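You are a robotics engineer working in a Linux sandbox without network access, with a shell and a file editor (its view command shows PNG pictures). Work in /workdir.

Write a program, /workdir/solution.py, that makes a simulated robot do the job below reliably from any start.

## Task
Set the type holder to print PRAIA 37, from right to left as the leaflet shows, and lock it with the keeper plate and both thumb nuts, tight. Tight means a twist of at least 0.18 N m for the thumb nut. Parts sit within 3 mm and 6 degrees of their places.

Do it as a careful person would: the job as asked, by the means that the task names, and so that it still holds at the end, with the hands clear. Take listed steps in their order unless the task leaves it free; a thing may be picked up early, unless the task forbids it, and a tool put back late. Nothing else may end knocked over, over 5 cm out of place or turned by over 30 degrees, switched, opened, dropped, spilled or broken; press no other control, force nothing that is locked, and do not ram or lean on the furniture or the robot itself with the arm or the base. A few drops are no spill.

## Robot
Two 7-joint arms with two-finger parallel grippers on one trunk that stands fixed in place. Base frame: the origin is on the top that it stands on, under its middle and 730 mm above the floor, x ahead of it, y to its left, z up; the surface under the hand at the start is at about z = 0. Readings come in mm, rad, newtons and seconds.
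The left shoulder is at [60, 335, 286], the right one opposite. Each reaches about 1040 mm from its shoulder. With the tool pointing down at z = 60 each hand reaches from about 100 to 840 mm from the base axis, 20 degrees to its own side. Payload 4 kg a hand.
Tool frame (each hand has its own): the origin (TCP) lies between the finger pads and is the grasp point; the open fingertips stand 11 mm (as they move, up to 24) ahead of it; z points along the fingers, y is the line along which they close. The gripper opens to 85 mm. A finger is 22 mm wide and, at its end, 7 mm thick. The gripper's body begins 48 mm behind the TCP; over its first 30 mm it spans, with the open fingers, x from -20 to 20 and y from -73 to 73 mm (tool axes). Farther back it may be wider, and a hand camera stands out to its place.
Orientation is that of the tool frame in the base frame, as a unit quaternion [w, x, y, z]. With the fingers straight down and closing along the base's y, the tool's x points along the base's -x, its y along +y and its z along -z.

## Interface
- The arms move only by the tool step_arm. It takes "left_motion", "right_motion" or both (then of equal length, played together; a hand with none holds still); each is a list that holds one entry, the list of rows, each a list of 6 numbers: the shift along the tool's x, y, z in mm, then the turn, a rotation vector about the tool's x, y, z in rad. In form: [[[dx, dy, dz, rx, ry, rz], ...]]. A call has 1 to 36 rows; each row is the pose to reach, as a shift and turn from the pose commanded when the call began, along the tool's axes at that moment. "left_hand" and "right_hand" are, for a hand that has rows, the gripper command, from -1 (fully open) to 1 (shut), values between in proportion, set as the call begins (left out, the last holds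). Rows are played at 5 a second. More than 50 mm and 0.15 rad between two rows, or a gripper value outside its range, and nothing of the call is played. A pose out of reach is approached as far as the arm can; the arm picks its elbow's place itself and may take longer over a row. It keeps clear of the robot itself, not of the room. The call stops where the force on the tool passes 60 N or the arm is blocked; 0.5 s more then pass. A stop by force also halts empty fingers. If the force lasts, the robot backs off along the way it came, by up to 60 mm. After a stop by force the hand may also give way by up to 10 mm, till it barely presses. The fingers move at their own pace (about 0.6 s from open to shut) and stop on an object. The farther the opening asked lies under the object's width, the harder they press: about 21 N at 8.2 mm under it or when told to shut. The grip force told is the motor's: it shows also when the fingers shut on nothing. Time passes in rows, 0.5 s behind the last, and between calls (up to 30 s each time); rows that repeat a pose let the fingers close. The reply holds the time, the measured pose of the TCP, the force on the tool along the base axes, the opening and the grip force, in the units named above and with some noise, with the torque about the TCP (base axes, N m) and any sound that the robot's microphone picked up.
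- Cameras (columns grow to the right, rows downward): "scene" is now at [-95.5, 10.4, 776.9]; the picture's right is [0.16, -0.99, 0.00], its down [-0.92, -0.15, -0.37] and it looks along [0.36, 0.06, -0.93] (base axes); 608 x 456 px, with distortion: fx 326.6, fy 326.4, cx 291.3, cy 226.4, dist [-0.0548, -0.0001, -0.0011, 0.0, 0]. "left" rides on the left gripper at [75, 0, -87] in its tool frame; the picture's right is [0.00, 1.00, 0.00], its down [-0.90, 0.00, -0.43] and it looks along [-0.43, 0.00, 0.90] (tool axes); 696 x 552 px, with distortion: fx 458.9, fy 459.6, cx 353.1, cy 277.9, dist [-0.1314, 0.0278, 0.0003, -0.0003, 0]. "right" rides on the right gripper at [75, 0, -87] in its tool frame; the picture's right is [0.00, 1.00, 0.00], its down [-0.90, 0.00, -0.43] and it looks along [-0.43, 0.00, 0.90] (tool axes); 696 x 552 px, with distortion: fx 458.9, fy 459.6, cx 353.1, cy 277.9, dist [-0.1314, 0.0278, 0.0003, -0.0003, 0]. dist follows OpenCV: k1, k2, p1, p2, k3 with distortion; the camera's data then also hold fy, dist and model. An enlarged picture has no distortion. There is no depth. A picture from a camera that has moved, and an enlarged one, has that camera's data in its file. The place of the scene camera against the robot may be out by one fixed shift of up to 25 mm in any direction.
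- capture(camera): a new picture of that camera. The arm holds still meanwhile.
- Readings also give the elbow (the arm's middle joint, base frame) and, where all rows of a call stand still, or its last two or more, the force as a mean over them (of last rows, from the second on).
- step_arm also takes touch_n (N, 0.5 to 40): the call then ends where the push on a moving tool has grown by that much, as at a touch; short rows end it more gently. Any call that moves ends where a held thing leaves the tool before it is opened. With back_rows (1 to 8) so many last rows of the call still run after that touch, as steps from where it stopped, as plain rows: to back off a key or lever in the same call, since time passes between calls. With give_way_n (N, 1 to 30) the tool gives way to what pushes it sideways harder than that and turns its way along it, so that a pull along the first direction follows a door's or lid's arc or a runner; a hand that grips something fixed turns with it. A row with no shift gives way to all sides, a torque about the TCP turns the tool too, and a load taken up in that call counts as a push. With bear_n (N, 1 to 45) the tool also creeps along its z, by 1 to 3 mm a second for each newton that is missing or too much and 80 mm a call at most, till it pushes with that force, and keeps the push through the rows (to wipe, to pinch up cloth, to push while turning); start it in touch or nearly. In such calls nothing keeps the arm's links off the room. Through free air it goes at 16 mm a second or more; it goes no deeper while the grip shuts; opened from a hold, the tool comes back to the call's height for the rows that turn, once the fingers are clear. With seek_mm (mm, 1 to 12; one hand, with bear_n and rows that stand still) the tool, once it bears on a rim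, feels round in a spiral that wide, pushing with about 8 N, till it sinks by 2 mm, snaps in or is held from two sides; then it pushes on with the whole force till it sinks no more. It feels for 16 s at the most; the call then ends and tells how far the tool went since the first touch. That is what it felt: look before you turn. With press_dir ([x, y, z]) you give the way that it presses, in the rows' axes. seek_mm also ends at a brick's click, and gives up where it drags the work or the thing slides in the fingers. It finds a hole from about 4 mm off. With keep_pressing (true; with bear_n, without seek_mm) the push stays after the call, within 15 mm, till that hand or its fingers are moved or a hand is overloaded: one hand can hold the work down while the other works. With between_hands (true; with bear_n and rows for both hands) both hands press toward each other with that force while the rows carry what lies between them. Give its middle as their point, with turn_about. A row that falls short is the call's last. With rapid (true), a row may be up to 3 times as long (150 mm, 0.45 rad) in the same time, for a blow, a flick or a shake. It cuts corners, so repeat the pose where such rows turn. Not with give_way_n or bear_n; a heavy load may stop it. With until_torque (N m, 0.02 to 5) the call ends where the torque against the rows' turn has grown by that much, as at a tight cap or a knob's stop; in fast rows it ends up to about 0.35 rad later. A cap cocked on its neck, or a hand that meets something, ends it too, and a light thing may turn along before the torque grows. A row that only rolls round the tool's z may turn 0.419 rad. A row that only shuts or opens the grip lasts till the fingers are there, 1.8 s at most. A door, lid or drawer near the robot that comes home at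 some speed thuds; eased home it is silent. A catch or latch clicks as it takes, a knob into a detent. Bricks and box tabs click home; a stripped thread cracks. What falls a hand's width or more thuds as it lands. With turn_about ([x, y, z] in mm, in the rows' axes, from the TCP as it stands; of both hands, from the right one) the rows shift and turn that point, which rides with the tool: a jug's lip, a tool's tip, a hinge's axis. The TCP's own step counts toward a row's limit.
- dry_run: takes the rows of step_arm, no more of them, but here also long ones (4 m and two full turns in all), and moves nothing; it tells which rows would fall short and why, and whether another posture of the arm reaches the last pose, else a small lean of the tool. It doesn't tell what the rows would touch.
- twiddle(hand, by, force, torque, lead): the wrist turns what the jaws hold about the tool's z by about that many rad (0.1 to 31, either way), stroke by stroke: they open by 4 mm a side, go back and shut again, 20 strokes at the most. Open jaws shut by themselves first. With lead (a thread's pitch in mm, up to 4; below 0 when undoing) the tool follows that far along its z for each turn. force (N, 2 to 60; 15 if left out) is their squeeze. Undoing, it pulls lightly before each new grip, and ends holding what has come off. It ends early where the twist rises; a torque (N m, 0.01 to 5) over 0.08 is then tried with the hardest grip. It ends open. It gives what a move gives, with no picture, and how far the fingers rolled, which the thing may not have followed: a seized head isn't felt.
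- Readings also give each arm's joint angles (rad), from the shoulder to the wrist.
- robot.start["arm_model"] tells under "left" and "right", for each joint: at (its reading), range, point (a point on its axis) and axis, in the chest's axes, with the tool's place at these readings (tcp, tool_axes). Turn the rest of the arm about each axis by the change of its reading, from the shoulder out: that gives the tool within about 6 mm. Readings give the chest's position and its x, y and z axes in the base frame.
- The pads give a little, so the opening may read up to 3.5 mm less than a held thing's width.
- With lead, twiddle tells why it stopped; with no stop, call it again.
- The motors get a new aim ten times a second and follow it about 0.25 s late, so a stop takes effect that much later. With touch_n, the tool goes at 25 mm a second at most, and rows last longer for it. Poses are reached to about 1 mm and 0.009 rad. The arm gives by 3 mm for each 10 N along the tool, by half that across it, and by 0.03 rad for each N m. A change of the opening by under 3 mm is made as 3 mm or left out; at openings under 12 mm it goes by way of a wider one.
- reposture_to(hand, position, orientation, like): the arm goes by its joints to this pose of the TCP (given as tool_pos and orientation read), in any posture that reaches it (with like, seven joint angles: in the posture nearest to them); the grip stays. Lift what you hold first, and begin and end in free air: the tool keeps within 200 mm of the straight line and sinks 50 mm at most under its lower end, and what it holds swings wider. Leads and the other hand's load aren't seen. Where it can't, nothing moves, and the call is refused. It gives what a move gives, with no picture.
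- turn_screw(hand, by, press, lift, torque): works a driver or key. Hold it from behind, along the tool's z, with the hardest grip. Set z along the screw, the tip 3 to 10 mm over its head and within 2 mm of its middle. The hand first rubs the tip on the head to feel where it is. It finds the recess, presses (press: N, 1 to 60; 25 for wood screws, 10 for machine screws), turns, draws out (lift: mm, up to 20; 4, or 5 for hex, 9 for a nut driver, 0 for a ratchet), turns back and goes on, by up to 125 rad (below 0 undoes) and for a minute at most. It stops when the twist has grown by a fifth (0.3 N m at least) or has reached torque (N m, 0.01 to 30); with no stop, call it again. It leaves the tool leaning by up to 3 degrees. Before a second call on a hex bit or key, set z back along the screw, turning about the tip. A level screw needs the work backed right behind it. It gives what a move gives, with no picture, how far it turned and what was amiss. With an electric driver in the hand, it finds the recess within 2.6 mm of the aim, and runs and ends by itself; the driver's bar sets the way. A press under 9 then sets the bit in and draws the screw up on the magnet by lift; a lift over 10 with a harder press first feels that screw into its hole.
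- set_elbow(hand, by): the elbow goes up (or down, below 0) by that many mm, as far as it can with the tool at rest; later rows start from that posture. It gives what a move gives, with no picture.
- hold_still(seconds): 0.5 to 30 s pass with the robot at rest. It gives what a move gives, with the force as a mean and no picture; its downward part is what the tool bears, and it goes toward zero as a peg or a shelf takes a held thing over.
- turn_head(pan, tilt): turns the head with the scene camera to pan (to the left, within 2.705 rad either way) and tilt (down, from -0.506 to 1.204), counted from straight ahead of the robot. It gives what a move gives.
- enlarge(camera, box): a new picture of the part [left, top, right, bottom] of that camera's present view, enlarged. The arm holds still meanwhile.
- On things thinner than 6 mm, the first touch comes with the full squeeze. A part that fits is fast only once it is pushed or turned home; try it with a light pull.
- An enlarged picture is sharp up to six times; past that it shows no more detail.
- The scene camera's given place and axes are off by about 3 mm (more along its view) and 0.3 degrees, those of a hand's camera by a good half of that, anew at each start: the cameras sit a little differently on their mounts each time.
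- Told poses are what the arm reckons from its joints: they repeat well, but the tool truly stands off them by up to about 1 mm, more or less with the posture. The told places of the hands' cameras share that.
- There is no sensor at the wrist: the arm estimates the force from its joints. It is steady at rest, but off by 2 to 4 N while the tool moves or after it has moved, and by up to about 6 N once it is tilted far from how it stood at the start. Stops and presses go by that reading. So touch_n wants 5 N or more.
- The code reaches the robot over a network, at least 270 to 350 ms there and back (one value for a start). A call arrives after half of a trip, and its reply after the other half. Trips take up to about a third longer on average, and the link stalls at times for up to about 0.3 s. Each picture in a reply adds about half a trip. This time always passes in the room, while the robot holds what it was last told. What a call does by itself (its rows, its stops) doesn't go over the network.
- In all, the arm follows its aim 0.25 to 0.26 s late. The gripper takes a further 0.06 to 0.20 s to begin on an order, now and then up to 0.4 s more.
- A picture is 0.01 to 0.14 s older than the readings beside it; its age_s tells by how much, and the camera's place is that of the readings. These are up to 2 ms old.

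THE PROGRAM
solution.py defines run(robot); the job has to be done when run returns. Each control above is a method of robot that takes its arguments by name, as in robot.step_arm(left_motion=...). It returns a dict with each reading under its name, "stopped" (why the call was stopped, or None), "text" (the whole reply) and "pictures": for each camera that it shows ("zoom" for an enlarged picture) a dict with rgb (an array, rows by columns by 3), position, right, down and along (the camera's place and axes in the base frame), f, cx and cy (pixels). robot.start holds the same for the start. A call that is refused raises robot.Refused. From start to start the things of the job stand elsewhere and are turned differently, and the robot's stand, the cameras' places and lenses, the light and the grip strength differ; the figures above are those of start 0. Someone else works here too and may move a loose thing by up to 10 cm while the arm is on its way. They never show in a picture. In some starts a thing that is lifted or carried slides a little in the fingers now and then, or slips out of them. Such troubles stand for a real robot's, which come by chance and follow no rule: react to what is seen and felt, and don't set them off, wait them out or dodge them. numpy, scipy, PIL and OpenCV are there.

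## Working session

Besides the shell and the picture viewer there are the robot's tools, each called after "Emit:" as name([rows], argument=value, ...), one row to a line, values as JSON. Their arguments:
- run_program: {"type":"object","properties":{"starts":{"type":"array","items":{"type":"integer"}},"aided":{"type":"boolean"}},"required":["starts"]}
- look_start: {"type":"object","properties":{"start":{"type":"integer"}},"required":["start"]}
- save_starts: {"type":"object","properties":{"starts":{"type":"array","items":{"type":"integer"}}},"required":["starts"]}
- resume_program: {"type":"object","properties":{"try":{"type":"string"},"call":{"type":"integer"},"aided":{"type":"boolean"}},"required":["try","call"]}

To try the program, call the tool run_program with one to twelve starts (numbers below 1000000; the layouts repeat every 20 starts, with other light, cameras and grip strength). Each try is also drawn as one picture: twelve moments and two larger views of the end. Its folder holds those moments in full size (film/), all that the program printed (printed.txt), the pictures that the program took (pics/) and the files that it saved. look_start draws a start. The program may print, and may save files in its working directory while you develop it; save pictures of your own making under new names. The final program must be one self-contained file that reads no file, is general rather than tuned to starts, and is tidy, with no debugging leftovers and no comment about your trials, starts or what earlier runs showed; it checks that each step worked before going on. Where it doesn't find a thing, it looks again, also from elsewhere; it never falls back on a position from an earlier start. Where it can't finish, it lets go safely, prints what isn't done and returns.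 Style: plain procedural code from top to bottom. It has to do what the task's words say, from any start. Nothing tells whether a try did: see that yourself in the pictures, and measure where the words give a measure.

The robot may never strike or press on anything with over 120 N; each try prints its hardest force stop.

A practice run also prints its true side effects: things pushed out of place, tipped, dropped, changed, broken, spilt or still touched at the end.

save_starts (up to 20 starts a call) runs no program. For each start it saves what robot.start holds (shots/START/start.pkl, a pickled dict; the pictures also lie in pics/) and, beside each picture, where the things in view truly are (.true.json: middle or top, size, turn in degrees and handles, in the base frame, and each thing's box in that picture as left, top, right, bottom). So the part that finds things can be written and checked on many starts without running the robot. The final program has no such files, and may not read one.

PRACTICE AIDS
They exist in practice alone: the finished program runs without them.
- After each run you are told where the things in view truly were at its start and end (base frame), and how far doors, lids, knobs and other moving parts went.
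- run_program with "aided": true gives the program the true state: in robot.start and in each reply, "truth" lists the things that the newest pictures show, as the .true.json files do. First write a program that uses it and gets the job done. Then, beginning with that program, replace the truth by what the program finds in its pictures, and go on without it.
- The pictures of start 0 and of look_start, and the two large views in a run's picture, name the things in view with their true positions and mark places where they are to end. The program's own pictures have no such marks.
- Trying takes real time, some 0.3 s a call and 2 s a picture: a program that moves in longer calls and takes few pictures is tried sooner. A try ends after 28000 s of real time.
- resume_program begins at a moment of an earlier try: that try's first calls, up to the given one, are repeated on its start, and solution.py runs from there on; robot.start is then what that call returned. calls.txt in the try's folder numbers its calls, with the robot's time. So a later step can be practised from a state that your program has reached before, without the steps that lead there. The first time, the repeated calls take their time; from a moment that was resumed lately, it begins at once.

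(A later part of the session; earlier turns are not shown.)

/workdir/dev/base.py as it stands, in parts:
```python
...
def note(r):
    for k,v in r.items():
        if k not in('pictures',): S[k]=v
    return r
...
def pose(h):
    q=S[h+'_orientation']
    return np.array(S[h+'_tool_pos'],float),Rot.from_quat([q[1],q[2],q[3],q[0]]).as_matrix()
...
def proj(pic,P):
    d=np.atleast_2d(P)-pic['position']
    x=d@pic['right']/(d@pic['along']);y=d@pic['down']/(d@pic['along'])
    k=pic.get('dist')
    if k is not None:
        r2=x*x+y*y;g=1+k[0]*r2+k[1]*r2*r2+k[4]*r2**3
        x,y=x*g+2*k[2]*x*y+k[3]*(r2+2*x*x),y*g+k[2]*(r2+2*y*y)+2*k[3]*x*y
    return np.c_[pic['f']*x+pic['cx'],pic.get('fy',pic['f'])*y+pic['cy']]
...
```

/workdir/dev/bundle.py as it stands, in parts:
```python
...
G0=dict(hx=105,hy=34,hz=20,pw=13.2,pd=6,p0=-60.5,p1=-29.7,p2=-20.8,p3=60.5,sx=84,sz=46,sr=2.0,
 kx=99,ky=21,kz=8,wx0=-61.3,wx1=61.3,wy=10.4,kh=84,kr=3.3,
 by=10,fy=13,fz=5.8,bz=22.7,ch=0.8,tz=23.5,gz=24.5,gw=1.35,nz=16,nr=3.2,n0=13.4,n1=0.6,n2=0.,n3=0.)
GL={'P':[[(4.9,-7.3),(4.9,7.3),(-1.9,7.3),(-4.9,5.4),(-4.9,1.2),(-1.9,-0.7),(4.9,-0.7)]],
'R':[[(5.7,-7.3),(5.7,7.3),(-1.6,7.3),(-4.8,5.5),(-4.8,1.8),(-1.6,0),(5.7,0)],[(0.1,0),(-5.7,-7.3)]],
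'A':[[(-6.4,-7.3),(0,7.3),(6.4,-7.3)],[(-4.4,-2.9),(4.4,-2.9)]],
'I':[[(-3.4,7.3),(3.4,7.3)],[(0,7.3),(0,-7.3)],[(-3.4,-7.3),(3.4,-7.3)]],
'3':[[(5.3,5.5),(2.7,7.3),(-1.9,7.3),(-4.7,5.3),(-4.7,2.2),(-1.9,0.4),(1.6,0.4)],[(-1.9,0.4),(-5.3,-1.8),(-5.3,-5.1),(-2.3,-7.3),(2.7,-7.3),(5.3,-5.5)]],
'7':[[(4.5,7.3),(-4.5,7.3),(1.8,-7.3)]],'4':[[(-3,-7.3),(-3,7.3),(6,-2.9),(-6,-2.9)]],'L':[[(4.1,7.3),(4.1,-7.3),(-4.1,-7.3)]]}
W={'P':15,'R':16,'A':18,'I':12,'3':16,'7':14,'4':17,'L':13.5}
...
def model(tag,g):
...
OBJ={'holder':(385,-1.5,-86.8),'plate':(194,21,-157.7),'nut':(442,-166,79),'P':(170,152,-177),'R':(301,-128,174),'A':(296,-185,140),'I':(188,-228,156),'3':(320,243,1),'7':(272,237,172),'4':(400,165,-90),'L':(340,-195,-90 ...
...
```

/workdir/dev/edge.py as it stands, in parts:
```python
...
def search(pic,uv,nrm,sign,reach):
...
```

```bash
cd /workdir; head -14 runs/006_start0/printed.txt| sed 's/  */ /g'; cd dev; cat > scale.py <<'E'
src=open('bundle.py').read().split("V=[];k=-1")[0]
exec(src)
D=pickle.load(open('../runs/006_start0/D.pkl','rb'))
g=dict(G0);g.update(hz=22,pw=13.35,pd=8,p0=-60.65,p1=-29.45,p2=-20.95,p3=60.65,wx0=-61.4,wx1=61.4,wy=10.55,kr=3.42,fz=6.7,bz=22,tz=23.2,gz=24.4,gw=1.31)
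for t in GL:
    g['w'+t]=W[t]
    for i,l in enumerate(GL[t]):
        for j,v in enumerate(l):
            for a,x in zip('xy',v): g[f'g{t}{i}_{j}{a}']=x*(7.25/7.3 if a=='y' else 5.65/5.7)
g['wR']=16.5
V=[]
for t,h,p,po in D:
    if t.startswith('grip'): continue
    if 'dist' in p: V.append((t,[p],po));V.append((t,[],po))
    else: V[-1][1].append(p)
for t,ps,po in V:
    E=model(t,g);o=OBJ[t];x=np.array([o[0],o[1],0,0,0,np.radians(o[2])])
    def Rm(x): return Rot.from_rotvec([x[3],x[4],0]).as_matrix()@Rot.from_euler('z',x[5]).as_matrix()
    for reach in[16,12,8,6,5,4,3,3,2,2]:
        if 'dist' in ps[0]: reach=max(2,reach/3)
        A=np.diag([.01,.01,.01,1e4,1e4,1]);b=-A@(x*[0,0,0,1,1,0])
        for p in ps:
            f=lambda x,P:proj(p,P@Rm(x).T+x[:3])
            eye=Rm(x).T@(p['position']-x[:3]);d=eye-E[:,:3];d/=np.linalg.norm(d,axis=1)[:,None];uv=f(x,E[:,:3])
            ok=((d*E[:,6:9]).sum(1)>0.03)&(((d*E[:,9:12]).sum(1)>(0.1 if t=='holder' else 0))|~E[:,9:12].any(1))&(uv>5).all(1)&(uv<np.array(p['rgb'].shape[1::-1])-5).all(1)
            e=E[ok];uv=uv[ok];tn=f(x,e[:,:3]+e[:,3:6]*.01)-uv;tn/=np.linalg.norm(tn,axis=1)[:,None];nr=np.c_[-tn[:,1],tn[:,0]]
            off,st=search(p,uv,nr,e[:,12],reach);w=np.clip(st/12,0,1)**2/(1+(off/(reach*.3))**2)**2
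            J=np.array([((f(x+1e-5*k,e[:,:3])-uv)*nr).sum(1)/1e-5 for k in np.eye(6)]).T
            A=A+J.T@(J*w[:,None]);b=b+J.T@(w*off)
        x=x+np.linalg.solve(A,b)
    print(t,'wide' if 'dist' in ps[0] else 'zoom',po[0][2],np.round(x[:3],2),np.round(x[3:5]*1e3,1),round(np.degrees(x[5]),2))
ims=[cv2.resize(d[2]['rgb'][:,:,::-1],None,fx=.8,fy=.8) for d in D if d[0].startswith('grip')]
cv2.imwrite('a.png',np.hstack([ims[0],ims[2],ims[4]]))
E
python3 scale.py
```

```text
[386. 20. 80.] [ 0.5 0.7 -0.6] [ 0.4 0.8 -0.4] [0.002, 0.71, -0.705, 0.001] [0.6, 0.2, -0.5] 72.7
[386. 20. 80.] [-0.6 -0.4 0.6] [-0.7 -0.5 0.4] [-0.001, -0.706, 0.708, 0.002] [0.0, 0.7, -1.2] 75.2
[386. 20. 80.] [0.2 0.7 0.7] [0.3 0.6 0.7] [-0.001, -0.706, 0.708, 0.002] [-0.3, 0.5, -1.3] 77.8
[386. 20. 70.] [-0. 0.1 -0.6] [-0.1 0.1 -0.7] [0.001, -0.706, 0.708, -0.004] [-1.2, 0.6, -0.1] 80.4
[386. 20. 70.] [ 0.5 -0.8 -0.2] [ 0.5 -0.7 -0.1] [0.001, 0.708, -0.706, 0.0] [-0.5, 0.5, -1.1] 83.0
[386. 20. 70.] [0.3 0.3 0.6] [0.2 0.3 0.4] [0.001, 0.708, -0.706, 0.0] [-0.5, 0.8, -0.5] 85.7
[386.3 20. 70. ] [-0.2 0.3 -0.6] [-0.1 0.3 -0.5] [0.001, 0.708, -0.706, 0.0] [-0.2, -0.6, -1.3] 88.4
[386.3 20. 70. ] [-0. 0.1 0.5] [0. 0.2 0.4] [0.005, -0.705, 0.709, 0.001] [0.3, 1.1, -0.8] 91.1
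[386.3 20. 70. ] [-0.3 -0.6 -0.5] [-0.3 -0.7 -0.3] [0.001, 0.708, -0.706, 0.0] [0.2, 0.6, -1.0] 93.7
[386.6 20. 70. ] [0.3 0.6 0.8] [0.3 0.6 0.7] [0.001, 0.708, -0.706, 0.0] [0.7, 1.2, -2.4] 96.4
[386.6 20. 70. ] [-0.7 -0.8 -0.5] [-0.7 -0.7 -0.4] [-0.001, -0.705, 0.709, 0.0] [0.2, 0.4, -2.0] 99.1
[386.6 20. 70. ] [0.6 0.1 0.1] [0.5 0.1 0. ] [-0.001, 0.708, -0.706, 0.001] [-1.0, 0.8, -1.8] 101.7
[386.3 20. 70. ] [-0.4 -0. 0.4] [-0.4 0. 0.3] [-0.001, 0.708, -0.706, 0.001] [0.1, -0.1, -0.9] 104.3
[386.3 20. 70. ] [ 0.6 0.1 -0.7] [ 0.5 0. -0.5] [-0.002, -0.705, 0.709, 0.001] [0.7, 1.2, -1.5] 107.1
holder wide 300.4 [384.07  -2.34  -2.02] [-1.8 -1. ] -86.74
holder zoom 300.4 [384.    -2.57  -1.86] [-3.4 -0.6] -86.76
holder wide 199.5 [383.85  -2.1   -2.16] [-3.4 -1.2] -86.75
holder zoom 199.5 [383.69  -2.26  -2.  ] [-3.2 -0.6] -86.73
holder wide 100.2 [383.74  -1.7   -2.05] [-3.4 -1.1] -86.71
holder zoom 100.2 [383.52  -1.84  -1.95] [-3.4 -0.6] -86.71
R wide 50.8 [ 299.51 -128.85   -1.47] [ 6.9 -4.4] 173.28
R zoom 50.8 [ 300.53 -127.46    1.82] [25.1 58.6] 173.72
R wide 99.3 [ 299.67 -129.2    -1.45] [-2.5 -3.3] 173.79
R zoom 99.3 [ 298.97 -128.28   -4.  ] [ 8.6 18. ] 174.05
R wide 200.6 [ 299.09 -129.51   -7.29] [ 0.3 -6.4] 174.15
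R zoom 200.6 [ 300.46 -127.78    1.16] [13.8 36.4] 173.93
plate wide 298.7 [194.77  19.68  -1.59] [-1.2 -1.3] -157.78
plate zoom 298.7 [195.06  19.56  -1.95] [-3.8 -2.4] -157.73
plate wide 200.0 [194.46  19.8   -1.85] [-0.9  0.1] -157.7
plate zoom 200.0 [194.71  19.61  -2.02] [-1.9 -1.9] -157.7
plate wide 89.7 [194.56  19.66  -1.9 ] [-1.7 -1.5] -157.67
plate zoom 89.7 [194.74  19.6   -1.87] [-1.  -1.3] -157.67
```

View /workdir/dev/a.png

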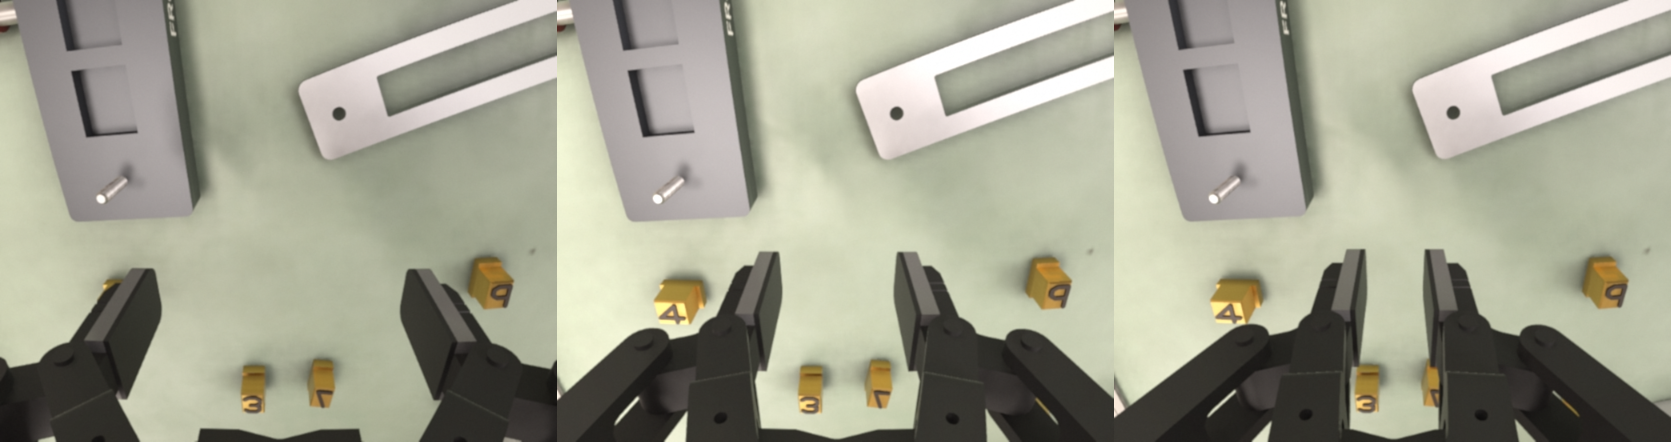

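```bash
cd /workdir/dev; sed -i 's/x=np.array(\[o\[0\],o\[1\],0,/x=np.array([o[0]-1.3*(t=="R"),o[1]-1.0*(t=="R"),-1.7,/; s/for reach in\[16,12,8,/for reach in[8,8,8,/' scale.py; python3 scale.py | grep ^R; cat > col.py <<'E'
from base import *
ims=[]
for s in range(20):
    d=pickle.load(open(f'../shots/{s}/start.pkl','rb'));note(d)
    p=d['pictures']['scene']
    out=[]
    for h in('left','right'):
        t,R=pose(h);out.append(np.round(R.T@(d['pictures'][h]['position']-t),1))
    T=[t for t in json.load(open(f'../shots/{s}/pics/000_scene.true.json'))['things'] if 'box' in t and ('slug' in t['name'] or 'nut' in t['name'])]
    L=np.log(cv2.GaussianBlur(p['rgb'].astype(np.float32),(0,0),0.8)+8)
    gr=L[...,1]-(L[...,0]+L[...,2])/2;ye=(L[...,0]+L[...,1])/2-L[...,2];rg=L[...,0]-L[...,1]
    X,Y=np.mgrid[120:450:10,-250:300:10];uv=proj(p,np.c_[X.ravel(),Y.ravel(),0*X.ravel()]).astype(int)
    ref=[np.median(a[uv[:,1],uv[:,0]]) for a in(rg,ye,L.mean(2))]
    e=[]
    for t in T:
        if 'slug' not in t['name']: continue
        u,v=proj(p,np.array(t['centre']))[0];m=(ye-ref[1]>.4);yy,xx=np.nonzero(m);k=np.hypot(xx-u,yy-v)<13
        if k.any(): e.append([xx[k].mean()-u,yy[k].mean()-v])
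    print(s,*out,np.round(np.median(e,0),1),np.round(ref,2))
    if s in(5,6,7,8,9,11):
        f=np.dstack([(ye-ref[1])*250+128,(L.mean(2)-ref[2])*120+128,(rg-ref[0])*700+128]).clip(0,255).astype(np.uint8)
        ims.append(np.vstack([p['rgb'][:400,:,::-1],f[:400]]))
cv2.imwrite('a.png',np.vstack([np.hstack(ims[:3]),np.hstack(ims[3:])]))
E
python3 col.py
```

```text
R wide 50.8 [ 299.78 -129.16   -0.68] [-3.6 -1. ] 174.1
R zoom 50.8 [ 298.6  -129.07   -3.53] [ 0.4 12. ] 174.07
R wide 99.3 [ 299.89 -129.28   -0.59] [-4.5 -1.9] 174.03
R zoom 99.3 [ 298.68 -129.18   -4.97] [-0.8 -8.6] 174.09
R wide 200.6 [ 300.06 -129.69   -1.2 ] [-3.4 -3.5] 174.24
R zoom 200.6 [ 299.86 -130.11   -0.44] [-45.9   4.3] 174.48
0 [ 74.7   0.4 -85.9] [ 75.4  -0.3 -87. ] [ 2.8 -1.7] [-0.05  0.09  5.11]
1 [ 75.    0.8 -85.8] [ 75.8  -0.6 -87. ] [-6.7 -1.2] [-0.06  0.13  5.14]
2 [ 75.2   0.6 -86. ] [ 75.7  -0.5 -87. ] [-2.1 -0. ] [0.03 0.2  5.12]
3 [ 74.7   0.7 -85.7] [ 75.7  -0.6 -86.5] [1.4 1.9] [-0.03  0.13  5.04]
4 [ 75.    0.4 -85.8] [ 75.6  -0.3 -87.4] [-1.2 -6.2] [-0.01  0.17  5.17]
5 [ 75.    0.4 -85.7] [ 75.6  -0.2 -86.9] [ 4.6 -2.2] [-0.    0.17  5.12]
6 [ 74.9   0.2 -85.8] [ 75.7  -0.4 -87. ] [0.4 0.7] [-0.08  0.08  5.08]
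7 [ 74.7   0.6 -85.9] [ 75.6  -0.4 -86.7] [-3.2  1.6] [-0.04  0.13  4.89]
8 [ 75.1   0.6 -86. ] [ 75.5  -0.4 -86.6] [-3.5 -2.2] [0.   0.16 5.1 ]
9 [ 75.    0.2 -85.7] [ 75.6  -0.1 -86.9] [-5.  -1.3] [-0.04  0.09  5.17]
10 [ 74.9   0.4 -85.5] [ 75.7  -0.3 -86.9] [ 1.3 -0.8] [-0.02  0.13  5.17]
11 [ 75.1   0.5 -85.7] [ 75.6  -0.5 -87.1] [-4.7 -1.1] [-0.11  0.04  5.05]
12 [ 75.    0.4 -85.7] [ 75.4  -0.1 -87. ] [ 3.2 -4.5] [-0.01  0.13  5.13]
13 [ 74.9   0.7 -85.9] [ 75.7  -0.3 -87. ] [-2.2  0.3] [-0.01  0.15  5.27]
14 [ 74.9   0.7 -85.6] [ 75.5  -0.5 -87.1] [2.8 1.2] [-0.01  0.16  5.2 ]
15 [ 75.1   0.2 -85.8] [ 75.3  -0.3 -87.1] [3.2 1.2] [-0.01  0.12  5.14]
16 [ 75.    0.7 -85.6] [ 75.6  -0.5 -86.7] [-2.  -0.3] [-0.02  0.17  5.06]
17 [ 74.8   0.7 -85.6] [ 75.6  -0.6 -86.9] [ 0.9 -0.5] [-0.08  0.08  5.14]
18 [ 75.    0.6 -85.9] [ 75.5  -0.3 -86.9] [-5.1 -1.8] [-0.05  0.17  5.15]
19 [ 75.    0.6 -85.5] [ 75.6  -0.5 -86.8] [-2.1 -1.2] [-0.06  0.1   5.1 ]
```

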